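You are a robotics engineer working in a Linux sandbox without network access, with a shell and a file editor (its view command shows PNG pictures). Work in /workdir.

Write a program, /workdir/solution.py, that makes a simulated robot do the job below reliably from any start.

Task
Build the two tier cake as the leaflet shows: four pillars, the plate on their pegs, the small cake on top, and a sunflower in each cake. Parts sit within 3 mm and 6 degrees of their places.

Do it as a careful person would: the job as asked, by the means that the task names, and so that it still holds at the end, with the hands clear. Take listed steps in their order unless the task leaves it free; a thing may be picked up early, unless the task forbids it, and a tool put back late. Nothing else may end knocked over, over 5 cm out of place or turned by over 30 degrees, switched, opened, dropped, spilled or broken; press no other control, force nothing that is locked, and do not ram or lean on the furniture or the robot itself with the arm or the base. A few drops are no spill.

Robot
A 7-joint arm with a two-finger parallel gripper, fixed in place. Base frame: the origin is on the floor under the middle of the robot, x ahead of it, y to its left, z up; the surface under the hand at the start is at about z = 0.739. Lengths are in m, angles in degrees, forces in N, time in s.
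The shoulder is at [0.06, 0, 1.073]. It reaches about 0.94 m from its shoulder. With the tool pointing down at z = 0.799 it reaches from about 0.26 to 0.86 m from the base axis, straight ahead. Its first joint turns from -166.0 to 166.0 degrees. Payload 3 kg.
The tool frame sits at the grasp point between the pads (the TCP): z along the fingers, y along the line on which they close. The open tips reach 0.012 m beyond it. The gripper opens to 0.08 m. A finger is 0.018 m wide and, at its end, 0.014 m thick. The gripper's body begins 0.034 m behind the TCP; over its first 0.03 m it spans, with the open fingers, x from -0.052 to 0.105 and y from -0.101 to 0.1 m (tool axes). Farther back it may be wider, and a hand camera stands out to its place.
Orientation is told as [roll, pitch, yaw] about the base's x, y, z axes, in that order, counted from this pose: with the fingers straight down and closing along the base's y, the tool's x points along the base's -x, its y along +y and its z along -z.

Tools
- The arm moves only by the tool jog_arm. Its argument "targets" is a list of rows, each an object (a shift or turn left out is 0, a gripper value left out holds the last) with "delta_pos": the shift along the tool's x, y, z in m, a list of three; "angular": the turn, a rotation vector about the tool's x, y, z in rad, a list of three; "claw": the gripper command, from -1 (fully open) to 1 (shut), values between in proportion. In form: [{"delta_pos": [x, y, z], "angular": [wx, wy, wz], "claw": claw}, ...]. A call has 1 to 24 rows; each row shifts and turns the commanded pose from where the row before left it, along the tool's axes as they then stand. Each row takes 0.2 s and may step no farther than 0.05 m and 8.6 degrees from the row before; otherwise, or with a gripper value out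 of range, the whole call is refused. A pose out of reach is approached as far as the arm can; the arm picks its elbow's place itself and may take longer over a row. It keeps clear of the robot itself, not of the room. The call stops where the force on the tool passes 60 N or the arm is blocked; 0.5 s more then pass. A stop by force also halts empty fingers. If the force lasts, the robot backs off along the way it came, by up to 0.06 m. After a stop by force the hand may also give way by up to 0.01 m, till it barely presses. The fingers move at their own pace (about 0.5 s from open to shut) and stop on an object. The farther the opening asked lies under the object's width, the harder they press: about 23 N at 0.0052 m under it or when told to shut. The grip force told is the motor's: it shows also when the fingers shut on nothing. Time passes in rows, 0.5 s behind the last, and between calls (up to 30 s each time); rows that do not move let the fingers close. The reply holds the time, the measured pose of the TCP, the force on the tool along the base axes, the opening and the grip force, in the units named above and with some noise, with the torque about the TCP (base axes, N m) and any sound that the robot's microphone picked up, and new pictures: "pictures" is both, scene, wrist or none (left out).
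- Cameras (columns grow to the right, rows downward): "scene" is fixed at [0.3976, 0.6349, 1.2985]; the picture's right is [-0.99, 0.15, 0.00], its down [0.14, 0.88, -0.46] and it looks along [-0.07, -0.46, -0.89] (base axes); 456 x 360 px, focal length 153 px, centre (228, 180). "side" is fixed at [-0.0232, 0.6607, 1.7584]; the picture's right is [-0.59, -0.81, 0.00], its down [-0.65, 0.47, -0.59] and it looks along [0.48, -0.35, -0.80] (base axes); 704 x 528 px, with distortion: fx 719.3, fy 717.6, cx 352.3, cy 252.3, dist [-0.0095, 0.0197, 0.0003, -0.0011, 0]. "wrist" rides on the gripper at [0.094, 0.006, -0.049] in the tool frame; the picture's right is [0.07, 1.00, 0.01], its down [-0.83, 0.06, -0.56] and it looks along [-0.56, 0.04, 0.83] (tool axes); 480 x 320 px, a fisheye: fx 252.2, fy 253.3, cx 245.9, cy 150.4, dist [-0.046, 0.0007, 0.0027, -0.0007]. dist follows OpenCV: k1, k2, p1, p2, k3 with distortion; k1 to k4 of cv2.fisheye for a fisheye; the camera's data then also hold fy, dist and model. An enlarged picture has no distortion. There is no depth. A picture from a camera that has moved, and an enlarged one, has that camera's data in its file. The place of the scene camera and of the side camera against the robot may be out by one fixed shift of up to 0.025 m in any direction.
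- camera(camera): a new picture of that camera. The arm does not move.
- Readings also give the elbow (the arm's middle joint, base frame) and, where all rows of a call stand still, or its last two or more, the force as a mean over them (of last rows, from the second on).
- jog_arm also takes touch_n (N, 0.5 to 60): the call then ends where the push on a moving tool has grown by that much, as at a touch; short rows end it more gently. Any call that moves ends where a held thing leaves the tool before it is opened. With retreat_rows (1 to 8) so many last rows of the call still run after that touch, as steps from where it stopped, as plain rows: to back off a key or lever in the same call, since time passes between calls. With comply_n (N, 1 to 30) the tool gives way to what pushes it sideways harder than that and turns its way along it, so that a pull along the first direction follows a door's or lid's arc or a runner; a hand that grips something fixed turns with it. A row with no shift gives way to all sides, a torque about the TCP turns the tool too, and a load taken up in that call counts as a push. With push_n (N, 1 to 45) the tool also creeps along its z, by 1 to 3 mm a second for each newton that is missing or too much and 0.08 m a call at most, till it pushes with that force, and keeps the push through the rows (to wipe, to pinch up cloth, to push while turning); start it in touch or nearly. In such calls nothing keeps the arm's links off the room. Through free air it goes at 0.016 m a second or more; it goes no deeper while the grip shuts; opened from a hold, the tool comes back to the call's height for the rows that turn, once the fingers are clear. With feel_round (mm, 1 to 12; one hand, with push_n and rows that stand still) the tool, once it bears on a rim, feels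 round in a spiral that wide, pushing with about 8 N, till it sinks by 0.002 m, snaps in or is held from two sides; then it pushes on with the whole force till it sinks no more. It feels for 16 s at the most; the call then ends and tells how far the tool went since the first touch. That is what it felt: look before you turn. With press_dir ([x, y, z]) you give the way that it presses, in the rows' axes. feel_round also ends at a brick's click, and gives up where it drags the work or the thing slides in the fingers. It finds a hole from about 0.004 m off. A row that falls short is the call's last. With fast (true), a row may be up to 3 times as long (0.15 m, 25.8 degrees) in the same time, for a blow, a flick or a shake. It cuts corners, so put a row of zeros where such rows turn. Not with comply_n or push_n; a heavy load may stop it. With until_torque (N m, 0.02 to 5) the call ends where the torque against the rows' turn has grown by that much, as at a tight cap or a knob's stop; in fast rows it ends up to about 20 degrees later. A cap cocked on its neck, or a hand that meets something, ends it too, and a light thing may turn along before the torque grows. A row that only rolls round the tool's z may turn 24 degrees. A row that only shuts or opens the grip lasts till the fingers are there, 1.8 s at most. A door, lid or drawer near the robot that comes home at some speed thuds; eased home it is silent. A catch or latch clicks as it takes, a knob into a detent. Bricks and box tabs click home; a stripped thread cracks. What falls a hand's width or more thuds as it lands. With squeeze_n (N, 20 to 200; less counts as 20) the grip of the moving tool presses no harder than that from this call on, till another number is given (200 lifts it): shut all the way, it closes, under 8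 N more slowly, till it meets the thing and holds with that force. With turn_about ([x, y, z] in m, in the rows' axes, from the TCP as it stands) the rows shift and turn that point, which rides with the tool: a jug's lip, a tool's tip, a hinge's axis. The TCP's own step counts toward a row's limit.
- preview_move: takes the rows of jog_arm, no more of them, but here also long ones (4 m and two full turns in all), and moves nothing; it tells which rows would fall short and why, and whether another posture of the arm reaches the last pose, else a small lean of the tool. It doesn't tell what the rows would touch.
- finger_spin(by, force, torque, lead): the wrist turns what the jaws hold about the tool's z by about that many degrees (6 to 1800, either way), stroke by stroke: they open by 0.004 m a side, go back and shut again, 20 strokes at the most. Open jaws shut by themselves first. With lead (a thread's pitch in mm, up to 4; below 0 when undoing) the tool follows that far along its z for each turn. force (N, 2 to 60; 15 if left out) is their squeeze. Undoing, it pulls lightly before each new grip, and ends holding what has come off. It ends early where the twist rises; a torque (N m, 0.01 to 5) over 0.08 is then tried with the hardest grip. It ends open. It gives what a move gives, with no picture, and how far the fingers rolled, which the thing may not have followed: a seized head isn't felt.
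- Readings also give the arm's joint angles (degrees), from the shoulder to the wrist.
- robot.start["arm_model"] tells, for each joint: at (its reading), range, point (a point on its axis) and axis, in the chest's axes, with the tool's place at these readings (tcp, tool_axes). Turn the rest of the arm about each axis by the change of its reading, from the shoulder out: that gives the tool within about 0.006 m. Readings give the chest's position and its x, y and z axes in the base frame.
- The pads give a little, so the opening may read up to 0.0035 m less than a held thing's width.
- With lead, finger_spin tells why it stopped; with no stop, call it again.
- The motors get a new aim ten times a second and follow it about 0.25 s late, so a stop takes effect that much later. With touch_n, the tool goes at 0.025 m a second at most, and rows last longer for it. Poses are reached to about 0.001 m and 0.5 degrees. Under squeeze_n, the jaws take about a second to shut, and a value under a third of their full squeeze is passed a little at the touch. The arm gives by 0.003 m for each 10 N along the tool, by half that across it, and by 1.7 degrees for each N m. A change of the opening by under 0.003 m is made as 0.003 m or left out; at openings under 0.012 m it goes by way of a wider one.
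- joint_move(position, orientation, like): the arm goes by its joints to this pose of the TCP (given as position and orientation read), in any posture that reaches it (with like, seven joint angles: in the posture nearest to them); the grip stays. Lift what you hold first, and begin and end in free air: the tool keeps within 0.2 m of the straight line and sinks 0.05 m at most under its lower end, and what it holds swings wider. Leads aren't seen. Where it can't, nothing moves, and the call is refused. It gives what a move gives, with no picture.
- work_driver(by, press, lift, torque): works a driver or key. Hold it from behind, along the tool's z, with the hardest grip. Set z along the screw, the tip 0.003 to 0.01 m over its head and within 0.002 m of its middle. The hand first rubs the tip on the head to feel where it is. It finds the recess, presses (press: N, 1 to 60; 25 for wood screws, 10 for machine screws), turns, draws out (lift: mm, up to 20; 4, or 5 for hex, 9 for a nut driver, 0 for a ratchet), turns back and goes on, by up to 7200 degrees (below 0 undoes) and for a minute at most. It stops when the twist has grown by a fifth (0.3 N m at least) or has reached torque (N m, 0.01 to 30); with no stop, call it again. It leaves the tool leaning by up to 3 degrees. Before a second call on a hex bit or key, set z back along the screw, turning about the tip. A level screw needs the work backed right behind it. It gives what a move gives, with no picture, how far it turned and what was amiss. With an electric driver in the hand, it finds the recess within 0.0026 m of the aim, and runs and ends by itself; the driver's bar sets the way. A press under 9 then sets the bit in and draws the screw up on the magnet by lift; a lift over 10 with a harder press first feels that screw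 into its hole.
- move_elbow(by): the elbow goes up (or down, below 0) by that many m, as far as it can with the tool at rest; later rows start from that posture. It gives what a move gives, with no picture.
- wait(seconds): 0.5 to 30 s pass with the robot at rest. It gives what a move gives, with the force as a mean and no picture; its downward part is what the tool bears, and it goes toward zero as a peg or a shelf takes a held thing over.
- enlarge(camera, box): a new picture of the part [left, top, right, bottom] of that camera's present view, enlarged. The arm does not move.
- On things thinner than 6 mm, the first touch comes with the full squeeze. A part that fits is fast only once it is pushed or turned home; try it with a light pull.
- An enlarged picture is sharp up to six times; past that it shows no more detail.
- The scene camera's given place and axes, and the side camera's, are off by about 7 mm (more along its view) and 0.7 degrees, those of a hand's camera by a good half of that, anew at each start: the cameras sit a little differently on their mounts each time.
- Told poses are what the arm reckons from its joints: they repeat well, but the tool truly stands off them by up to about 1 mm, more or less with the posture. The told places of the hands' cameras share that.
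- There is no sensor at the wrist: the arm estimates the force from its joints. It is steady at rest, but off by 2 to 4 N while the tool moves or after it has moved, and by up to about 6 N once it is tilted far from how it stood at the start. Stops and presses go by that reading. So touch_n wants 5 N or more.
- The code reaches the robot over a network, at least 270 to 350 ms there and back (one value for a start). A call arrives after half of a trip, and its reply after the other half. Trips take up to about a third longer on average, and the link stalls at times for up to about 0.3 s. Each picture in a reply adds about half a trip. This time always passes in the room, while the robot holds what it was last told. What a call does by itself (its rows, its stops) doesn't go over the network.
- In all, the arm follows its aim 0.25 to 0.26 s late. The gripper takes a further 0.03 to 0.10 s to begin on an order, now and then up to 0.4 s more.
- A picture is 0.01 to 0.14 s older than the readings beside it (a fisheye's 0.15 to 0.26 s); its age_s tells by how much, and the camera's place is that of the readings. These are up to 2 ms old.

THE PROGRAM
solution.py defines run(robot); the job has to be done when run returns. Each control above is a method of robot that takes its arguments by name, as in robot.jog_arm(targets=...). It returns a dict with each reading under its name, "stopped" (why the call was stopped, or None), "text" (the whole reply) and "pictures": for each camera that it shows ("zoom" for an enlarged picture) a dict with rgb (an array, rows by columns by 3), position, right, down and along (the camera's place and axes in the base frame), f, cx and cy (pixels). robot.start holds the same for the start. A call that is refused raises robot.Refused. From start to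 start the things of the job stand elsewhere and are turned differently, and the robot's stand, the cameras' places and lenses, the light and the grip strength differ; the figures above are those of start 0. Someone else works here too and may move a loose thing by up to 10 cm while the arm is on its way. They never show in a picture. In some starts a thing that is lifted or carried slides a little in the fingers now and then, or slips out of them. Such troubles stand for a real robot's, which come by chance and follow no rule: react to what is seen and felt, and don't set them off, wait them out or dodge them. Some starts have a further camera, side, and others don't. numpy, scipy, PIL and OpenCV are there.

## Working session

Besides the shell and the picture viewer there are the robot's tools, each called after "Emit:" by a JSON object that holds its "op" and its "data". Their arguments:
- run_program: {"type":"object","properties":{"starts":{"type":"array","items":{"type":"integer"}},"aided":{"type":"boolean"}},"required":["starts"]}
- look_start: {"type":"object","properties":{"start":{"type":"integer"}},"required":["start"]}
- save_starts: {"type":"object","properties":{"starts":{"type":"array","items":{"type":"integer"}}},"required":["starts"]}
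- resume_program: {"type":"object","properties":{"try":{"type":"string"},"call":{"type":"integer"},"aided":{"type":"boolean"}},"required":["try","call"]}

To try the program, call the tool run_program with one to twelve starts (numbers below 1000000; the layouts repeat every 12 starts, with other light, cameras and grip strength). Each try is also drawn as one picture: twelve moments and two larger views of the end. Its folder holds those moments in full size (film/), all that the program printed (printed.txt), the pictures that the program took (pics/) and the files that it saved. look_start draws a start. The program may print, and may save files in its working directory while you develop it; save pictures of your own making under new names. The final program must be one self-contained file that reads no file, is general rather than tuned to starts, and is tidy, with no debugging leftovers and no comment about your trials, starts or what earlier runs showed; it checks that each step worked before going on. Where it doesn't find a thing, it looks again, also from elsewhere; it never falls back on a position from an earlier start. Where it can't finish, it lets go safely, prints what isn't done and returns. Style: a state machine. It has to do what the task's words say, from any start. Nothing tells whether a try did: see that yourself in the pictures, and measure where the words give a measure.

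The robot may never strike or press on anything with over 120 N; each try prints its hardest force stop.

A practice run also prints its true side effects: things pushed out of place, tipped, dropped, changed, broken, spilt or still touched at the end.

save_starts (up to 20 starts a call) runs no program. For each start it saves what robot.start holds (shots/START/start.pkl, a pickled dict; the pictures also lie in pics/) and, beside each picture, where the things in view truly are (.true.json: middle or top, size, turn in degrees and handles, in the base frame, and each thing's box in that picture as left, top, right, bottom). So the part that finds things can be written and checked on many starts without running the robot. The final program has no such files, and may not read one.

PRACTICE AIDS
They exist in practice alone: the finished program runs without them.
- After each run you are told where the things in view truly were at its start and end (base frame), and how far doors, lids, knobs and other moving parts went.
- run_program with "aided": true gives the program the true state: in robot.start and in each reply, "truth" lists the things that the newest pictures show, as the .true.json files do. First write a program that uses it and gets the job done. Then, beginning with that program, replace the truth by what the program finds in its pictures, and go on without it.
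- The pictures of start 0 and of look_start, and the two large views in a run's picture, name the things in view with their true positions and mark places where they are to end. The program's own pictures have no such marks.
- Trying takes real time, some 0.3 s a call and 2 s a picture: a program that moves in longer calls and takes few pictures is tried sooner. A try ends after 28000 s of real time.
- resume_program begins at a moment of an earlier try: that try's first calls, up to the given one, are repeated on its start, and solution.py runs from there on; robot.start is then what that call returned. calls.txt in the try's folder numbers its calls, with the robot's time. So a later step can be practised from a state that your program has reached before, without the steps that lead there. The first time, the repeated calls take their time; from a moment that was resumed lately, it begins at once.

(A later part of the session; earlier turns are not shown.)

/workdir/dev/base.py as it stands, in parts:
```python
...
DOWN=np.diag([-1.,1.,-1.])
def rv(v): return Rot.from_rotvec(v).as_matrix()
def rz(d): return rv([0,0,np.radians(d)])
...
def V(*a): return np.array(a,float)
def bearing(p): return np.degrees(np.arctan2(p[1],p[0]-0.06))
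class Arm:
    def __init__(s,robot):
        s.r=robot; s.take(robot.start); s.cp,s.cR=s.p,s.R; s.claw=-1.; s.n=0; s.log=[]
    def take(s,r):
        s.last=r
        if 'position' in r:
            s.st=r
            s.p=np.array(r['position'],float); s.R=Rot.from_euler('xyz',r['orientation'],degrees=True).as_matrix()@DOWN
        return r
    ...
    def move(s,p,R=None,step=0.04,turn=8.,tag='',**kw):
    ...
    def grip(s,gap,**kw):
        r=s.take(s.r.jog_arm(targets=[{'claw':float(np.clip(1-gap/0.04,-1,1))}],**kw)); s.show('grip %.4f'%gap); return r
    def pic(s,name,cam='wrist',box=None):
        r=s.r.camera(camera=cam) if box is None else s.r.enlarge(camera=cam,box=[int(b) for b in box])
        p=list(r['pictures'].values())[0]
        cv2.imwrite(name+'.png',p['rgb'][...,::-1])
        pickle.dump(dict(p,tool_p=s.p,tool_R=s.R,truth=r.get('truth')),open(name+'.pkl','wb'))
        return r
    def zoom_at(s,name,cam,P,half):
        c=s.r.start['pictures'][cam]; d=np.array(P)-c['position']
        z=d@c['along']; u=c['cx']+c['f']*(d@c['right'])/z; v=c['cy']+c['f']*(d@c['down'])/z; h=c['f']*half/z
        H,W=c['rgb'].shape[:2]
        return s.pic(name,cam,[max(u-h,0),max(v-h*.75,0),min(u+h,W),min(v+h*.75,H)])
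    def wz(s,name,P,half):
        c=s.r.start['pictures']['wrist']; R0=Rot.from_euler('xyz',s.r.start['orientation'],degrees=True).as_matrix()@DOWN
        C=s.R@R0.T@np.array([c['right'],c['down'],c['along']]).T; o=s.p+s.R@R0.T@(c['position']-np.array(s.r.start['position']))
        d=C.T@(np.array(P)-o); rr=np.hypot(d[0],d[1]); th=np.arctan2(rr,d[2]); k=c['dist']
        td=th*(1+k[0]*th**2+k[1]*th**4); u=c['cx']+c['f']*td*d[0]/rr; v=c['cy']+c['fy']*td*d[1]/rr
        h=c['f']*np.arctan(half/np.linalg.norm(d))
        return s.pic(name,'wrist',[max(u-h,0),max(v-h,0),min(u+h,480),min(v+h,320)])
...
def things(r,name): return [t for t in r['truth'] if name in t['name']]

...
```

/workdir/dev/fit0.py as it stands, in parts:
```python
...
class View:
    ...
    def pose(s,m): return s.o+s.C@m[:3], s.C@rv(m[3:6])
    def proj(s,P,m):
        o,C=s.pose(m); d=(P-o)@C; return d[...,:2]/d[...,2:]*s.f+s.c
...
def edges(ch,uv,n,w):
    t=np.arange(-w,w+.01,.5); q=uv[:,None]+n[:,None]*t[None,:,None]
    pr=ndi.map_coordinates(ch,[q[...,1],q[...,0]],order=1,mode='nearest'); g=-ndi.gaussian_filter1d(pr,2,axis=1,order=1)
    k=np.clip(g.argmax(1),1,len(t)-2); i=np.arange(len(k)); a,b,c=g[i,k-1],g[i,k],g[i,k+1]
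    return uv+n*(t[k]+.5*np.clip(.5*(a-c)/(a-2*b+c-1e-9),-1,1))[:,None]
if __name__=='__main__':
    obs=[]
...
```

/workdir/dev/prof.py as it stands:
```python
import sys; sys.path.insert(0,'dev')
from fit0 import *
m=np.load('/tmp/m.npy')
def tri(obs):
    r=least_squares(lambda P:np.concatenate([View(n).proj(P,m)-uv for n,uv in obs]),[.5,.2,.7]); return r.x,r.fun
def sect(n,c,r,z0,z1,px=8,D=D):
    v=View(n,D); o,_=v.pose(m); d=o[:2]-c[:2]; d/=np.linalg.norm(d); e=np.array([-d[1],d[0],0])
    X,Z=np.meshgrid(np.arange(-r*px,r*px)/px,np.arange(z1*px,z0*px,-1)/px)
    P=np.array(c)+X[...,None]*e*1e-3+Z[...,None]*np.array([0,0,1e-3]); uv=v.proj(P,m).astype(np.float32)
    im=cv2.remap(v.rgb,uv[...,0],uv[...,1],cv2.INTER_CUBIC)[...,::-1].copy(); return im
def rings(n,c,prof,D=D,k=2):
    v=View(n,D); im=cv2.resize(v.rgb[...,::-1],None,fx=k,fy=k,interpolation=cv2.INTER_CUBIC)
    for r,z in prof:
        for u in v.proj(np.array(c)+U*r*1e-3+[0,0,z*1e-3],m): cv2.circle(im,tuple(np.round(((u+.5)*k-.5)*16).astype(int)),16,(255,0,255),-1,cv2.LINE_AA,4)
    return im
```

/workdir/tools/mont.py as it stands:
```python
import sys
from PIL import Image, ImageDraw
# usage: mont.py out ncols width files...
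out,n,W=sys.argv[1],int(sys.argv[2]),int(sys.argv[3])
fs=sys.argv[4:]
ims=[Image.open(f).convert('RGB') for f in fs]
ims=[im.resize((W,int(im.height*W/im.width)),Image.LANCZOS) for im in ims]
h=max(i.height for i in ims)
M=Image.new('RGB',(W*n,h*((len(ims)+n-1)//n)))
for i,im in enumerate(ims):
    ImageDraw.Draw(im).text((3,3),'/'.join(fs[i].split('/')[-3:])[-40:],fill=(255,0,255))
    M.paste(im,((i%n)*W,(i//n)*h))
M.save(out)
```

```bash
cd /workdir && cat > dev/prof2.py <<'E'
import sys; sys.path.insert(0,'dev')
from prof import *
def outline(prof,eye,n=120):
    r,z=prof.T; dr,dz=np.diff(r),np.diff(z); L=np.hypot(dr,dz); nr,nz=dz/L,-dr/L
    rho=np.hypot(*eye[:2]); pc=np.arctan2(eye[1],eye[0]); ph=np.linspace(0,2*np.pi,n,endpoint=False)
    face=nr[:,None]*(rho*np.cos(ph-pc)-r[:-1,None])+(nz*(eye[2]-z[:-1]))[:,None]>0
    out=[]
    for k in range(1,len(r)-1):
        for a in ph[face[k-1]!=face[k]]: out.append((k,a,-np.sin(a),np.cos(a),0,nr[k-1]+nr[k],nz[k-1]+nz[k]))
    for k in range(len(r)-1):
        if abs(nr[k])<1e-6: continue
        c=(r[k]-nz[k]*(eye[2]-z[k])/nr[k])/rho
        if abs(c)<1:
            for a in pc+np.arccos(c)*np.array([-1,1]):
                for t in np.linspace(0,1,int(L[k]/.0007)+3)[1:-1]: out.append((k+t,a,dr[k]*np.cos(a),dr[k]*np.sin(a),dz[k],nr[k],nz[k]))
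    o=np.array(out); P=pts(prof,o[:,0],o[:,1]); N=np.cross(P-eye,o[:,2:5]); N/=np.linalg.norm(N,axis=1)[:,None]
    N*=np.sign((N*np.c_[o[:,5]*np.cos(o[:,1]),o[:,5]*np.sin(o[:,1]),o[:,6]]).sum(1))[:,None]
    Q=P+N*.0004; d=Q-eye; d/=np.linalg.norm(d,axis=1)[:,None]; S=Q[:,None]+d[:,None]*np.arange(-.15,.15,.0005)[None,:,None]
    hit=(np.hypot(S[...,0],S[...,1])<np.interp(S[...,2],np.maximum.accumulate(z),r,0,0)).any(1)
    return o[~hit,0],o[~hit,1],N[~hit]
def pts(prof,u,a):
    i=np.arange(len(prof)); r=np.interp(u,i,prof[:,0]); return np.c_[r*np.cos(a),r*np.sin(a),np.interp(u,i,prof[:,1])]
def fitprof(names,c,mk,p0,chf,z0,ws=(3,2,1,.6,.6),sel=None,D=D,S=1.036):
    x=np.r_[c,p0].astype(float); vs=[View(n,D) for n in names]; prof=lambda x:np.array(mk(*x[2:]))*1e-3*S
    C=lambda x:np.r_[x[:2]*1e-3,z0]
    for w in ws:
        obs=[]
        for v in vs:
            eye=v.pose(m)[0]; u,a,N=outline(prof(x),eye-C(x)); P=pts(prof(x),u,a)+C(x); uv=v.proj(P,m)
            k=((uv>10)&(uv<470)).all(1)
            if sel: k&=sel(u,a,N)
            u,a,N,P,uv=u[k],a[k],N[k],P[k],uv[k]
            n=v.proj(P+N*.001,m)-uv; sc=np.linalg.norm(n,axis=1); n/=sc[:,None]
            e=edges(chf(v.im),uv,n,w*sc.mean()); obs.append((v,u,a,N,P+N*(((e-uv)*n).sum(1)/sc*1e-3)[:,None]))
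        res=lambda x:np.concatenate([((pts(prof(x),u,a)+C(x)-Q)*N).sum(1)*1e3 for v,u,a,N,Q in obs]+[(x[2:]-p0)*.05])
        r=least_squares(res,x,loss='soft_l1',f_scale=w/8); x=r.x
    print(names,'med',np.round(np.median(abs(r.fun)),3),np.round(x,2))
    ims=[]
    for v,u,a,N,Q in obs:
        im=v.rgb[...,::-1].copy()
        for q in v.proj(pts(prof(x),u,a)+C(x),m): cv2.circle(im,tuple(np.round(q*16).astype(int)),16,(255,0,255),-1,cv2.LINE_AA,4)
        ims.append(im)
    return ims
if __name__=='__main__':
    pale=lambda im:im.min(2)
    A1=fitprof(['pil0','pil1','pil2','pils0'],[462,464],lambda rb,zb,zb1,zb2,rs,zc0,zc1,zc,rc:[(0,zb),(rb,zb),(rb,zb1),(rs,zb2),(rs,zc0),(rc,zc1),(rc,zc),(0,zc)],[10,32,36,39,7.5,84,87,91,10],pale,0.7452)
    A2=fitprof(['fl0','fl1','fl2','fls0'],[585,542],lambda r0,z0,z1,r2,z2,z3:[(0,z0),(r0,z0),(r0,z1),(r2,z2),(0,z3)],[16,36,48,12,50,51.5],lambda im:-im[...,0]-im[...,1],0.739)
    A3=fitprof(['pl0','pl1','pl2'],[575,-87],lambda r0,z0,z1:[(0,z0),(r0,z0),(r0,z1),(0,z1)],[78,0,4],pale,0.739)
    A4=fitprof(['sm0','sm1','sm2','sms0'],[386,-138],lambda r0,z0,z1:[(0,z0),(r0,z0),(r0,z1),(62,z1),(62,30),(55,45),(40,56),(0,56)],[72.5,0,3],lambda im:im[...,0]-im[...,2],0.768,sel=lambda u,a,N:u<2.5)
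    A5=fitprof(['sm0','sm1','sm2','sms0'],[386,-138],lambda r0,z0,r1,r2,r3,r4,r5:[(0,z0),(r0,z0),(r1,12),(r2,22),(r3,32),(r4,40),(r5,46),(36,51),(0,51)],[58,3,58,57,54,50,44],lambda im:(im[...,0]-im[...,1])/(im[...,0]+im[...,1]+10),0.768)
    A6=fitprof(['pl0','pl1','pl2','post0'],[575,-87],lambda r0,z1,r2,z2:[(0,4),(r0,4),(r0,z1),(r2,z2),(0,z2)],[10,33,8,37.5],pale,0.739,ws=(.2,))
    cv2.imwrite('/tmp/a.png',np.vstack([np.hstack([A1[0],A1[3],A2[0],A2[3]]),np.hstack([A4[1],A5[1],A5[3],A6[3]])]))
E
python3 dev/prof2.py
```

```text
['pil0', 'pil1', 'pil2', 'pils0'] med 0.13 [462.14 463.54  10.15  32.98  35.75  41.11   7.69  84.48  87.8   91.52
  10.07]
['fl0', 'fl1', 'fl2', 'fls0'] med 0.113 [585.1  541.83  17.02  37.25  48.72  12.    50.    51.5 ]
['pl0', 'pl1', 'pl2'] med 0.045 [575.66 -86.92  78.25   0.77   6.13]
['sm0', 'sm1', 'sm2', 'sms0'] med 0.018 [ 3.8636e+02 -1.3902e+02  7.2580e+01 -7.0000e-02  2.5300e+00]
['sm0', 'sm1', 'sm2', 'sms0'] med 0.135 [ 386.1  -139.23   57.01    3.09   58.99   57.51   54.74   48.49   44.7 ]
['pl0', 'pl1', 'pl2', 'post0'] med 0.082 [575.02 -87.01   9.84  33.07   7.71  37.64]
```

View /tmp/a.png

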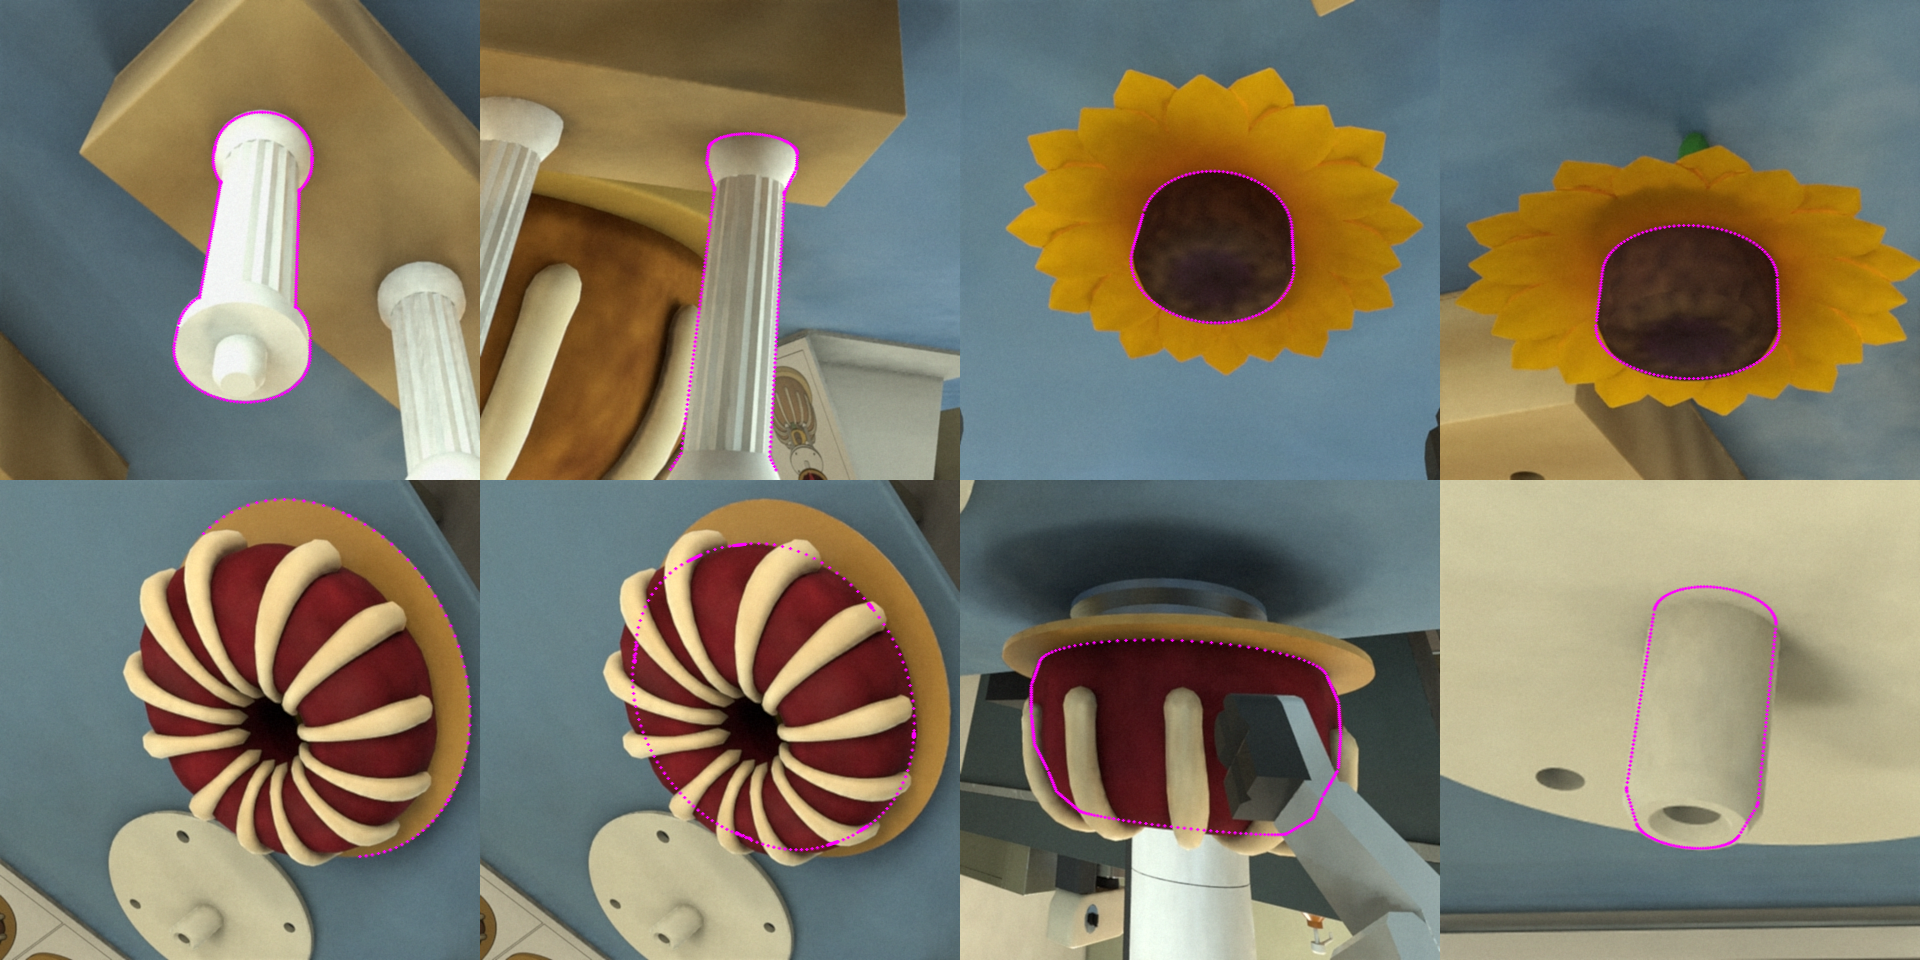

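```bash
cd /workdir && cat > dev/e5.py <<'E'
def main(robot):
    a=Arm(robot); T=robot.start
    a.show=lambda tag:None
    def tr(tag):
        r=robot.camera(camera='wrist'); t=things(r,'red velvet')[0]; s=a.st
        print(tag,t['centre'],t['yaw'],t['tilt'],t['foot_top_z'],'rel',np.round(a.R.T@(np.array(t['centre'])-a.p)*1e3,1),'F',s['wrist_force'],s['finger_gap'],s['gripper_force'],s['stopped'])
        return t
    t=things(T,'red velvet')[0]; c0=np.array(t['centre']); top=t['foot_top_z'][1]; S=t['size'][0]/.145
    R=rz(bearing(c0))@DOWN; y=R[:,1]
    a.move(V(*a.cp[:2],1.05),rz(bearing(a.cp))@DOWN); a.move(V(c0[0],c0[1],1.0),R)
    for depth,tilt in ((0.014,0),(0.018,0),(0.022,0),(0.014,6),(0.018,6),(0.014,12),(0.025,0)):
        print('== depth',depth,'tilt',tilt)
        a.grip(0.062)
        t=tr('start'); c=np.array(t['centre'])
        Rt=rv(np.radians(tilt)*R[:,0])@R
        if Rt[2,1]>0: Rt=rv(-np.radians(tilt)*R[:,0])@R
        pad=V(c[0],c[1],top-depth*S)+y*0.007
        a.move(pad+Rt[:,1]*.031+V(0,0,.04),Rt); a.move(pad+Rt[:,1]*.031,Rt,touch_n=6)
        a.grip(0.058); a.move(pad+Rt[:,1]*.028)
        a.grip(0,squeeze_n=20); a.take(robot.wait(seconds=.5)); tr('shut')
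        a.move(a.cp+V(0,0,.015),step=0.004); a.take(robot.wait(seconds=5)); tr('lifted')
        a.move(a.cp-V(0,0,.015),step=0.004)
        a.grip(a.st['finger_gap']+0.006); a.take(robot.wait(seconds=.5)); tr('open')
        a.move(a.cp+V(0,0,.05),step=0.005); t=tr('away')
        if t['centre'][2]>c0[2]+.01: return
E
cat dev/base.py dev/e5.py > solution.py
```

```text
(no output)
```

Emit:
{"op": "run_program", "data": {"starts": [0,9], "aided": true}}

```text
start 0: the program ran to its end; ended at 61 s after 38 calls; force stops 1, the hardest at 60 N; side effects: tc upper is still touched; picture: runs/008_start0/film.png
truly, at the start (base frame, m): large lemon ring cake middle [0.454, 0.202, 0.789], turned -96.0 degrees; white cake pillar middle [0.306, 0.417, 0.796], turned 109.0 degrees; white cake pillar middle [0.358, 0.433, 0.796], turned -37.0 degrees; white cake pillar middle [0.41, 0.448, 0.796], turned -4.0 degrees; white cake pillar middle [0.462, 0.464, 0.796], turned 155.0 degrees; sunflower pick middle [0.585, 0.542, 0.766], turned 171.0 degrees; white separator plate middle [0.575, -0.087, 0.759], turned -82.0 degrees; red velvet top tier middle [0.386, -0.138, 0.797], turned 104.0 degrees; sunflower pick middle [0.571, 0.72, 0.766], turned -130.0 degrees; round riser middle [0.375, -0.129, 0.754], turned -88.0 degrees; leaflet middle [0.788, -0.047, 0.864], turned -86.0 degrees
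truly, at the end (base frame, m): large lemon ring cake middle [0.454, 0.202, 0.789], turned -96.0 degrees; white cake pillar middle [0.306, 0.417, 0.796], turned 109.0 degrees; white cake pillar middle [0.358, 0.433, 0.796], turned -37.0 degrees; white cake pillar middle [0.41, 0.448, 0.796], turned -4.0 degrees; white cake pillar middle [0.462, 0.464, 0.796], turned 155.0 degrees; sunflower pick middle [0.585, 0.542, 0.766], turned 171.0 degrees; white separator plate middle [0.575, -0.087, 0.759], turned -82.0 degrees; red velvet top tier middle [0.385, -0.139, 0.845], turned 102.0 degrees; sunflower pick middle [0.571, 0.72, 0.766], turned -130.0 degrees; round riser middle [0.375, -0.13, 0.754], turned -89.0 degrees; leaflet middle [0.788, -0.047, 0.864], turned -86.0 degrees

start 9: the program ran to its end; ended at 36 s after 20 calls; force stops 0; side effects: tc upper is still touched; picture: runs/008_start9/film.png
truly, at the start (base frame, m): large lemon ring cake middle [0.595, 0.141, 0.784], turned -98.0 degrees; white cake pillar middle [0.393, 0.366, 0.79], turned -67.0 degrees; white cake pillar middle [0.443, 0.359, 0.79], turned -132.0 degrees; white cake pillar middle [0.494, 0.352, 0.79], turned 30.0 degrees; white cake pillar middle [0.544, 0.344, 0.79], turned -17.0 degrees; sunflower pick middle [0.376, 0.478, 0.762], turned -104.0 degrees; white separator plate middle [0.636, -0.137, 0.755], turned -81.0 degrees; red velvet top tier middle [0.447, -0.283, 0.794], turned -56.0 degrees; sunflower pick middle [0.695, 0.581, 0.762], turned -8.0 degrees; pillar block middle [0.468, 0.355, 0.756], turned -98.0 degrees
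truly, at the end (base frame, m): large lemon ring cake middle [0.595, 0.141, 0.784], turned -98.0 degrees; white cake pillar middle [0.393, 0.366, 0.79], turned -67.0 degrees; white cake pillar middle [0.443, 0.359, 0.79], turned -132.0 degrees; white cake pillar middle [0.494, 0.352, 0.79], turned 30.0 degrees; white cake pillar middle [0.544, 0.344, 0.79], turned -17.0 degrees; sunflower pick middle [0.376, 0.478, 0.762], turned -104.0 degrees; white separator plate middle [0.636, -0.137, 0.755], turned -81.0 degrees; red velvet top tier middle [0.447, -0.284, 0.841], turned -54.0 degrees; sunflower pick middle [0.695, 0.581, 0.762], turned -8.0 degrees; round riser middle [0.449, -0.261, 0.752], turned -48.0 degrees
```

```bash
cd /workdir; for D in $(ls -d runs/* | tail -2); do grep . $D/printed.txt | grep -v ^start | sed 's/\[[^]]*\]//; s/None//' | cut -c1-150; done
```

```text
== depth 0.014 tilt 0
shut  105.0 1 [0.767, 0.827] rel [ -1.5 -37.1  14.3] F [0.7, 0.9, -0.5] 0.041 16.6 
lifted  102.0 6 [0.77, 0.849] rel [  0.2 -36.8  17.7] F [0.6, 0.5, -4.5] 0.0371 16.0 
open  102.0 1 [0.765, 0.827] rel [ -0.1 -36.7  23.7] F [1.4, 1.1, 0.1] 0.0417 3.4 
away  104.0 0 [0.768, 0.826] rel [  0.9 -33.8  69.9] F [-0.2, 1.2, -0.3] 0.0404 0.0 
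== depth 0.018 tilt 0
shut  103.0 0 [0.768, 0.827] rel [ -0.3 -37.4   8.6] F [0.7, 0.3, -0.2] 0.0433 15.0 
lifted  103.0 1 [0.779, 0.842] rel [  0.  -36.7   9.2] F [0.2, 0.0, -4.3] 0.0384 15.9 
open  102.0 0 [0.768, 0.827] rel [  0.5 -37.6   9.3] F [0.6, 0.0, 3.4] 0.0454 4.5 
away  102.0 0 [0.816, 0.875] rel [ -0.  -37.3   9.6] F [0.1, 1.9, -4.4] 0.0455 5.1 
== depth 0.014 tilt 0
shut  -56.0 0 [0.766, 0.821] rel [  0.4 -34.6  14. ] F [3.0, 2.2, -0.3] 0.0429 15.8 
lifted  -56.0 3 [0.775, 0.839] rel [ -0.1 -34.8  16.7] F [-0.2, 1.6, -2.4] 0.041 16.1 
open  -54.0 2 [0.764, 0.825] rel [ -0.1 -35.6  15.6] F [-0.4, 1.3, -0.8] 0.047 0.0 
away  -54.0 2 [0.81, 0.872] rel [ -0.5 -35.2  15.5] F [1.1, -0.3, -1.0] 0.047 0.3 
```

```bash
cd /workdir && ls runs/008_start0/pics/*wrist.png | tr '\n' ' '; python3 - <<'E'
import cv2,glob,numpy as np
fs=sorted(glob.glob('runs/008_start0/pics/*wrist.png'))[1:]+sorted(glob.glob('runs/008_start9/pics/*wrist.png'))[1:]
ims=[cv2.imread(f)[60:,:340] for f in fs]
cv2.imwrite('/tmp/a.png',np.vstack([np.hstack(ims[i:i+5]) for i in (0,5,10)]))
E
cat runs/008_start0/calls.txt | sed -n 8,20p
```

```text
runs/008_start0/pics/000_wrist.png runs/008_start0/pics/004_wrist.png runs/008_start0/pics/013_wrist.png runs/008_start0/pics/017_wrist.png runs/008_start0/pics/022_wrist.png runs/008_start0/pics/024_wrist.png runs/008_start0/pics/027_wrist.png runs/008_start0/pics/035_wrist.png runs/008_start0/pics/040_wrist.png runs/008_start0/pics/045_wrist.png runs/008_start0/pics/047_wrist.png 8 11.5 s jog_arm
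9 12.8 s jog_arm
10 14.1 s wait
11 14.5 s camera
12 16.4 s jog_arm
13 22.2 s wait
14 22.6 s camera
15 24.7 s jog_arm
16 27.1 s jog_arm
17 28.5 s wait
18 28.8 s camera
19 32.0 s jog_arm
20 32.4 s camera
```

View /tmp/a.png

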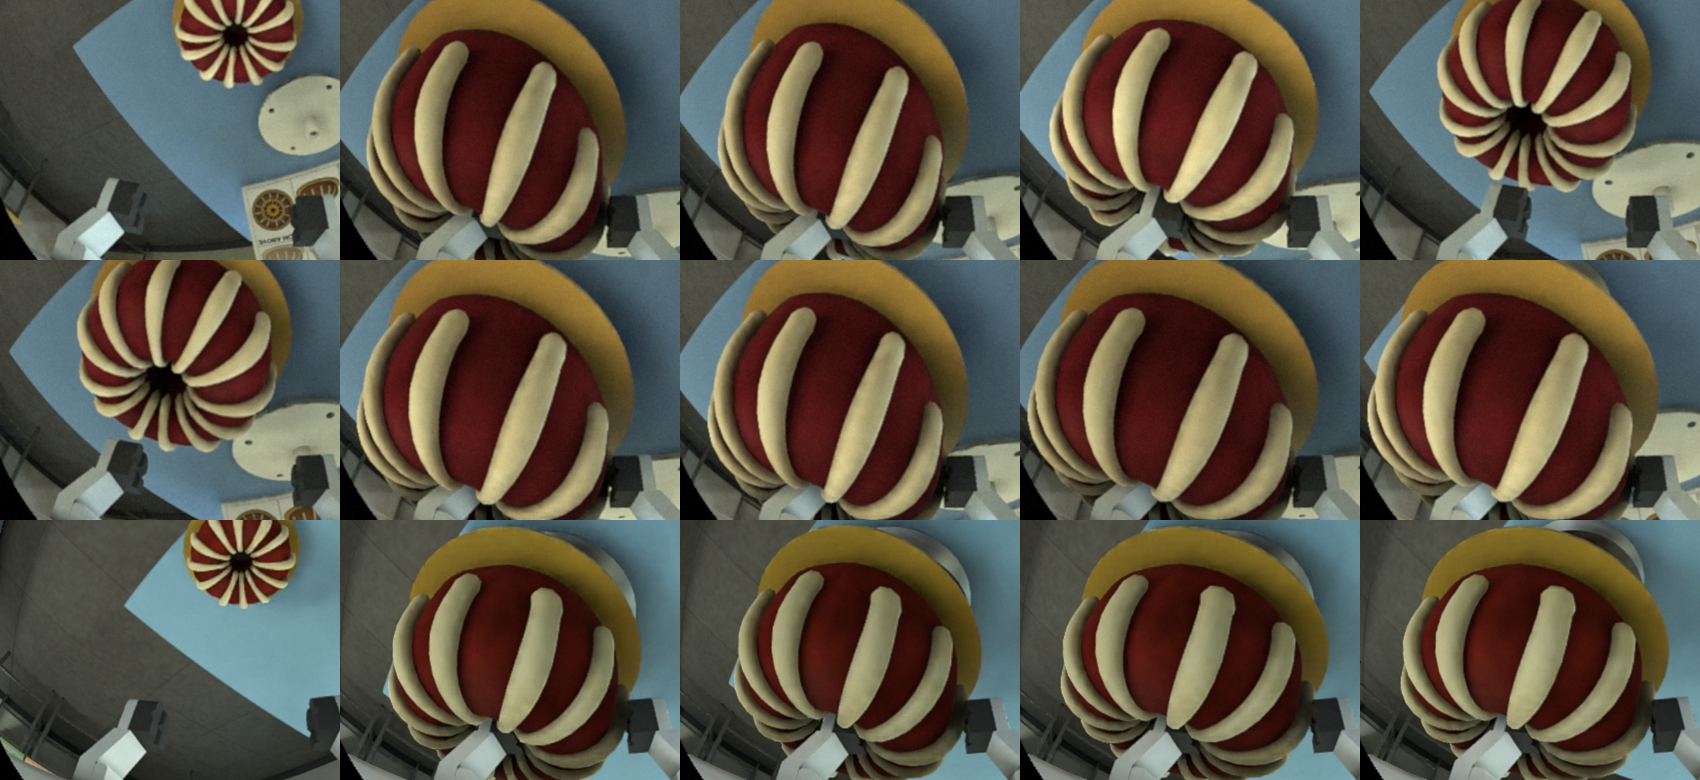

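```bash
cd /workdir && cat > dev/e6.py <<'E'
def main(robot):
    a=Arm(robot); T=robot.start
    a.show=lambda tag:(print('   !',a.st['stopped'],a.st['wrist_force']) if a.st['stopped'] else None)
    def tr(tag,key,near=None):
        r=robot.camera(camera='side'); ts=things(r,key)
        if not ts: ts=things(robot.camera(camera='wrist'),key)
        near=a.p if near is None else near
        t=min(ts,key=lambda t:np.linalg.norm(np.array(t['centre'])-near)); s=a.st
        print(tag,t['centre'],t['yaw'],t['tilt'],t['foot_top_z'],'tcp',a.p,'F',s['wrist_force'],s['finger_gap'],s['gripper_force'])
        return t
    L=things(T,'large')[0]; c=np.array(L['centre']); tz,c[2]=L['foot_top_z']; S=L['size'][0]/.276; b=bearing(c)
    def go(p,R,H):
        a.move(V(*a.cp[:2],max(H,a.cp[2]))); a.move(V(p[0],p[1],H),R); a.move(p,R)
    def pick(key,t,h,R,op,H,nm,sq=200):
        p=V(*t['centre'][:2],t['foot_top_z'][0]+h)
        a.grip(op); go(p+V(0,0,.04),R,H); a.move(p,step=.01); a.take(robot.wait(seconds=.5))
        a.grip(0,squeeze_n=sq); a.move(p+V(0,0,.05),step=.008); tr(nm+' held',key)
    def put(key,p,R,H,op,nm,over,half,dz):
        go(p+V(0,0,over),R,H); a.take(robot.wait(seconds=.5)); a.wz(nm,a.p-V(0,0,dz),half)
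        a.move(p,touch_n=6,step=.002); tr(nm+' in',key)
        a.grip(op); a.move(a.cp+V(0,0,.05),step=.01); t=tr(nm+' left',key); a.wz(nm+'_left',p,.07); return t
    fl=sorted(things(T,'sunflower'),key=lambda t:np.hypot(*t['centre'][:2]))
    H=c[2]+.13
    pick('sunf',fl[0],.0385*S+.012,rz(bearing(fl[0]['centre']))@DOWN,.055,H,'fl',20)
    put('sunf',c+V(0,0,.01),rz(b)@DOWN,H,.05,'fl',.05,.06,.014)
    H=c[2]+.19
    for k,t in enumerate(things(T,'white cake pillar')):
        h=(.088,.080,.072,.084)[k]*S
        pick('cake pillar',t,h,rz(17)@DOWN,.036,H,f'p{k}')
        put('cake pillar',c+rz(L['yaw']+45+90*k)@V(.063*S,0,0)+V(0,0,h-.036*S),rz(b)@DOWN,H,.032,f'p{k}',.045,.05,.04)
    t=things(T,'separator')[0]; y0=bearing(t['centre']); y1=y0+L['yaw']-t['yaw']; y1=b+(y1-b+45)%90-45
    pick('separ',t,.024*S,rz(y0)@DOWN,.04,H,'pl')
    t=put('separ',c+V(0,0,.078*S),rz(y1)@DOWN,H,.04,'pl',.018,.1,.02)
    P=V(*t['centre'][:2],t['foot_top_z'][1])
    t=things(T,'red velvet')[0]; R=rz(bearing(t['centre']))@DOWN; d=.021*S
    t=dict(t); t['centre']=np.array(t['centre'])+R[:,1]*.036
    pick('red',t,.056*S-d,R,.058,H,'sm',20)
    t=tr('sm up','red'); rel=a.R.T@(np.array(t['centre'])-a.p); print(rel)
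    R=rz(b)@DOWN; p=P-R@rel; p[2]=P[2]+.003
    put('red',p,R,H+.02,.058,'sm',.045,.1,.03)
    a.zoom_at('end','side',P-V(0,0,.05),.15)
E
cat dev/base.py dev/e6.py > solution.py
```

```text
(no output)
```

Emit:
{"op": "run_program", "data": {"starts": [0], "aided": true}}

```text
start 0: the program ran to its end; ended at 224 s after 142 calls; force stops 5, the hardest at 62 N; side effects: tc upper is still touched; picture: runs/009_start0/film.png
truly, at the start (base frame, m): large lemon ring cake middle [0.454, 0.202, 0.789], turned -96.0 degrees; white cake pillar middle [0.306, 0.417, 0.796], turned 109.0 degrees; white cake pillar middle [0.358, 0.433, 0.796], turned -37.0 degrees; white cake pillar middle [0.41, 0.448, 0.796], turned -4.0 degrees; white cake pillar middle [0.462, 0.464, 0.796], turned 155.0 degrees; sunflower pick middle [0.585, 0.542, 0.766], turned 171.0 degrees; white separator plate middle [0.575, -0.087, 0.759], turned -82.0 degrees; red velvet top tier middle [0.386, -0.138, 0.797], turned 104.0 degrees; sunflower pick middle [0.571, 0.72, 0.766], turned -130.0 degrees; round riser middle [0.375, -0.129, 0.754], turned -88.0 degrees; leaflet middle [0.788, -0.047, 0.864], turned -86.0 degrees
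truly, at the end (base frame, m): large lemon ring cake middle [0.453, 0.201, 0.789], turned -94.0 degrees; white cake pillar middle [0.496, 0.152, 0.855], turned 121.0 degrees; white cake pillar middle [0.564, -0.058, 0.751], turned -15.0 degrees; white cake pillar middle [0.412, 0.436, 0.796], turned 0.0 degrees; white cake pillar middle [0.465, 0.448, 0.796], turned 148.0 degrees; sunflower pick middle [0.453, 0.201, 0.83], turned 157.0 degrees; white separator plate middle [0.602, 0.035, 0.759], turned -82.0 degrees; red velvet top tier middle [0.602, 0.031, 0.855], turned 152.0 degrees; sunflower pick middle [0.571, 0.72, 0.766], turned -130.0 degrees; leaflet middle [0.789, -0.047, 0.864], turned -86.0 degrees; round riser middle [0.375, -0.129, 0.754], turned -88.0 degrees; pillar block middle [0.385, 0.429, 0.759], turned -76.0 degrees
```

```bash
cd /workdir; for D in $(ls -d runs/* | tail -1); do grep . $D/printed.txt | cut -c1-170; done;  python3 tools/mont.py /tmp/a.png 5 380 $D/{fl,fl_left,p0,p2,p3_left,pl,pl_left,sm,sm_left,end}.png
```

```text
fl held [0.583, 0.544, 0.814] 172.0 2 [0.785, 0.844] tcp [0.5846 0.5419 0.8415] F [0.2, 1.1, -2.8] 0.0283 16.3
   ! stopped in row 8: the force on the tool passed its limit at 60 N (the readings are from after the stop); the commanded pose is now the measured one [-0.1, 1.2, 1.0]
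fl in [0.452, 0.204, 0.864] 154.0 5 [0.833, 0.895] tcp [0.4544 0.2014 0.8898] F [-0.1, 1.2, 1.0] 0.0267 18.2
fl left [0.454, 0.201, 0.83] 155.0 0 [0.804, 0.857] tcp [0.4543 0.2018 0.9402] F [1.2, 0.6, 0.2] 0.0497 0.0
p0 held [0.306, 0.417, 0.845] 109.0 0 [0.795, 0.896] tcp [0.3065 0.4169 0.8859] F [0.4, 0.7, -0.3] 0.0195 23.4
p0 in [0.494, 0.151, 0.855] 119.0 0 [0.804, 0.906] tcp [0.4953 0.1516 0.8946] F [2.0, -0.6, 4.1] 0.0196 22.4
p0 left [0.495, 0.151, 0.855] 119.0 0 [0.804, 0.906] tcp [0.4951 0.1515 0.9408] F [-0.1, -0.5, 0.7] 0.0316 0.0
p1 held [0.358, 0.433, 0.845] -37.0 1 [0.794, 0.896] tcp [0.3582 0.4334 0.8761] F [-0.6, -0.1, -1.8] 0.0151 23.4
p1 in [0.505, 0.243, 0.853] -27.0 1 [0.802, 0.904] tcp [0.5056 0.2437 0.8844] F [0.3, -0.3, 3.6] 0.0152 22.9
p1 left [0.501, 0.25, 0.9] -27.0 2 [0.848, 0.951] tcp [0.5049 0.2439 0.9303] F [-2.1, 1.0, -2.0] 0.0322 0.1
   ! stopped in row 5: the force on the tool passed its limit at 60 N (the readings are from after the stop); the commanded pose is now the measured one [-0.5, 0.7, 0.3]
   ! stopped in row 5: the force on the tool passed its limit at 62 N (the readings are from after the stop); the commanded pose is now the measured one [-0.9, 2.4, -0.9]
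p2 held [0.413, 0.455, 0.857] -37.0 2 [0.806, 0.908] tcp [0.4128 0.4535 0.8883] F [-0.1, 6.6, 34.1] 0.0153 23.2
   ! stopped in row 4: the force on the tool changed by as much as was asked; the commanded pose now lies on the row's line, as far along as the tool got [0.0, 0.5, -0.5]
p2 in [0.413, 0.253, 0.887] -27.0 1 [0.837, 0.938] tcp [0.4134 0.2532 0.9183] F [0.0, 0.5, -0.5] 0.0153 23.3
p2 left [0.41, 0.259, 0.937] -27.0 2 [0.886, 0.988] tcp [0.4134 0.2527 0.9681] F [0.5, 0.7, -1.4] 0.0322 0.1
   ! stopped in row 4: the force on the tool passed its limit at 60 N (the readings are from after the stop); the commanded pose is now the measured one [0.7, 0.8, -1.4]
p3 held [0.461, 0.465, 0.852] -37.0 0 [0.801, 0.902] tcp [0.4615 0.4646 0.8825] F [0.7, 0.8, -0.3] 0.0153 23.0
p3 in [0.403, 0.162, 0.856] -27.0 1 [0.806, 0.907] tcp [0.4028 0.1619 0.8875] F [1.2, 4.4, -0.5] 0.0152 23.6
p3 left [0.405, 0.154, 0.907] -27.0 1 [0.856, 0.957] tcp [0.4017 0.1614 0.9379] F [1.3, 1.7, -0.9] 0.0322 0.0
pl held [0.602, 0.035, 0.759] -82.0 0 [0.739, 0.778] tcp [ 0.5739 -0.087   0.8136] F [0.5, 1.2, -0.1] 0.0 17.1
pl in [0.602, 0.035, 0.759] -82.0 0 [0.739, 0.778] tcp [0.4534 0.2026 0.9183] F [0.3, 1.3, 0.3] 0.0 17.4
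pl left [0.602, 0.035, 0.759] -82.0 0 [0.739, 0.778] tcp [0.453  0.2026 0.9683] F [0.5, 0.4, 0.1] 0.04 0.1
sm held [0.384, -0.137, 0.845] 103.0 1 [0.813, 0.876] tcp [ 0.3984 -0.1038  0.8535] F [0.0, 0.1, -3.4] 0.0419 16.6
sm up [0.384, -0.138, 0.845] 103.0 1 [0.814, 0.876] tcp [ 0.3984 -0.1038  0.8535] F [0.0, 0.1, -3.4] 0.0419 16.6
[-0.00028177 -0.03712197  0.00843386]
   ! stopped in row 7: the force on the tool changed by as much as was asked; the commanded pose now lies on the row's line, as far along as the tool got [0.7, 1.3, -3.7]
sm in [0.601, 0.036, 0.808] 153.0 1 [0.776, 0.839] tcp [0.5842 0.0685 0.8165] F [0.7, 1.3, -3.7] 0.0404 16.5
   ! stopped in row 1: the force on the tool passed its limit at 60 N (the readings are from after the stop); the commanded pose is now the measured one [0.0, 1.8, -3.6]
sm left [0.602, 0.031, 0.855] 152.0 3 [0.821, 0.889] tcp [0.5836 0.0684 0.8641] F [1.3, 0.0, -3.8] 0.0584 0.1
```

View /tmp/a.png

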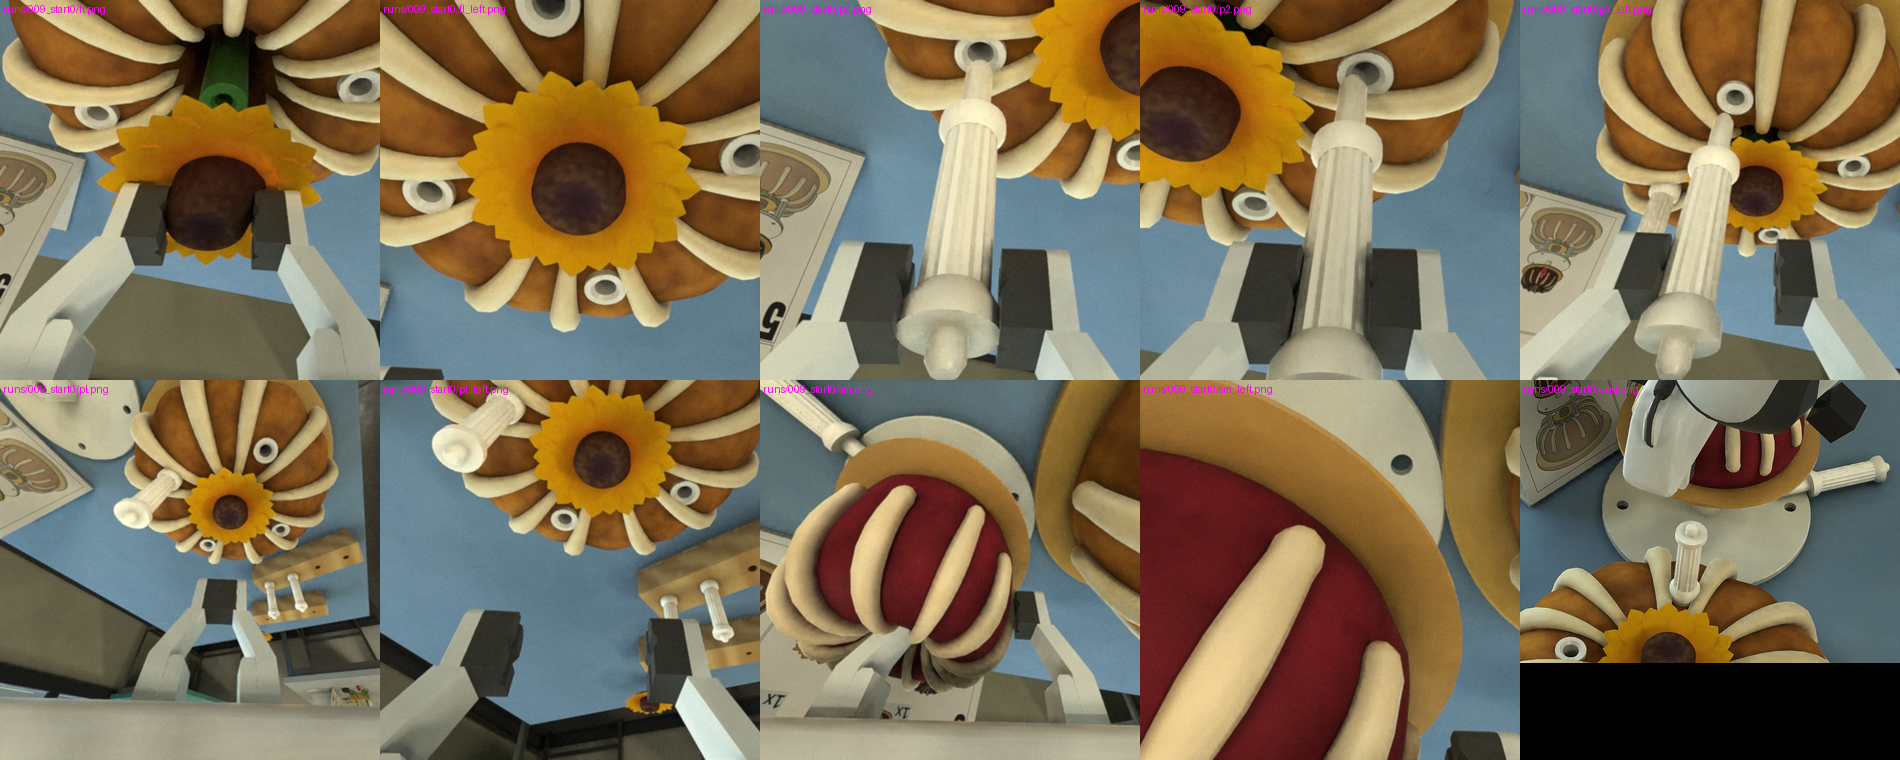

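```bash
cd /workdir && sed -n 15,24p runs/009_start0/calls.txt | tr '\n' ';'; cat > dev/e7.py <<'E'
def main(robot):
    a=Arm(robot); a.take(robot.wait(seconds=.5)); a.cp,a.cR=a.p,a.R
    a.show=lambda tag:(print('   !',a.st['stopped'][:70],a.st['wrist_force']) if a.st['stopped'] else None)
    def tr(tag,key='sunf',nm=None):
        r=a.pic(nm,'wrist',[150,160,330,320]) if nm else robot.camera(camera='wrist')
        t=min(things(r,key),key=lambda t:np.linalg.norm(np.array(t['centre'])-a.p)); s=a.st
        print(tag,t['yaw'],t['tilt'],'rel',np.round(a.R.T@(np.array(t['centre'])-a.p)*1e3,1),'F',s['wrist_force'],s['finger_gap'],s['gripper_force'])
        return t
    def gs(g,**kw):
        a.grip(g,**kw); o=[(a.st['finger_gap'],a.st['gripper_force'])]
        for i in range(2): a.take(robot.wait(seconds=1)); o.append((a.st['finger_gap'],a.st['gripper_force']))
        print('  ask',g,o)
    R=rz(27)@DOWN
    for k,(h,gaps) in enumerate(((.040,(.035,.032)),(.037,(.034,)),(.037,(.031,)),(.037,(0,)),(.034,(.032,)),(.043,(.031,)))):
        print('== tips at',h)
        a.grip(.045); p=V(.4539,.2015,.804+h+.012)
        a.move(p+V(0,0,.02),R); a.move(p,step=.004); a.take(robot.wait(seconds=.5)); tr('at')
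        for g in gaps: gs(g,squeeze_n=20)
        a.move(p+V(0,0,.015),step=.004); a.take(robot.wait(seconds=3)); tr('up',nm=f'up{k}')
        a.move(p+V(0,0,.002),step=.004); a.grip(.045); a.move(p+V(0,0,.02),step=.004); tr('left')
E
python3 - <<'E'
s=open('/workdir/dev/base.py').read()
s=s.replace("s.r=robot; s.take(robot.start); s.cp","s.r=robot; s.take(robot.start if 'position' in robot.start else robot.wait(seconds=.5)); s.cp")
open('/workdir/dev/base.py','w').write(s)
E
cat dev/base.py dev/e7.py > solution.py
```

```text
15 26.3 s jog_arm;16 26.7 s camera;17 28.1 s jog_arm;18 30.2 s jog_arm;19 30.5 s camera;20 31.1 s enlarge;21 32.5 s jog_arm;22 34.0 s jog_arm;23 36.2 s jog_arm;24 37.9 s jog_arm;
```

Emit:
{"op": "resume_program", "data": {"try": "009_start0", "call": 18, "aided": true}}

```text
start 0: the program ran to its end; ended at 174 s after 94 calls; force stops 7, the hardest at 104 N; side effects: the hand isn't clear of tc flower0; picture: runs/010_start0/film.png
truly, at the start (base frame, m): large lemon ring cake middle [0.454, 0.202, 0.789], turned -96.0 degrees; white cake pillar middle [0.306, 0.417, 0.796], turned 109.0 degrees; white cake pillar middle [0.358, 0.433, 0.796], turned -37.0 degrees; white cake pillar middle [0.41, 0.448, 0.796], turned -4.0 degrees; white cake pillar middle [0.462, 0.464, 0.796], turned 155.0 degrees; sunflower pick middle [0.585, 0.542, 0.766], turned 171.0 degrees; white separator plate middle [0.575, -0.087, 0.759], turned -82.0 degrees; red velvet top tier middle [0.386, -0.138, 0.797], turned 104.0 degrees; sunflower pick middle [0.571, 0.72, 0.766], turned -130.0 degrees; round riser middle [0.375, -0.129, 0.754], turned -88.0 degrees; leaflet middle [0.788, -0.047, 0.864], turned -86.0 degrees
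truly, at the end (base frame, m): large lemon ring cake middle [0.455, 0.202, 0.789], turned -96.0 degrees; white cake pillar middle [0.306, 0.417, 0.796], turned 109.0 degrees; white cake pillar middle [0.358, 0.433, 0.796], turned -37.0 degrees; white cake pillar middle [0.41, 0.448, 0.796], turned -4.0 degrees; white cake pillar middle [0.462, 0.464, 0.796], turned 155.0 degrees; sunflower pick middle [0.455, 0.202, 0.83], turned 163.0 degrees; white separator plate middle [0.575, -0.087, 0.759], turned -82.0 degrees; red velvet top tier middle [0.386, -0.138, 0.797], turned 104.0 degrees; sunflower pick middle [0.571, 0.72, 0.766], turned -130.0 degrees; pillar block middle [0.384, 0.441, 0.759], turned -73.0 degrees; round riser middle [0.375, -0.129, 0.754], turned -88.0 degrees; leaflet middle [0.788, -0.047, 0.864], turned -86.0 degrees; flower block middle [0.447, 0.612, 0.759], turned -89.0 degrees
```

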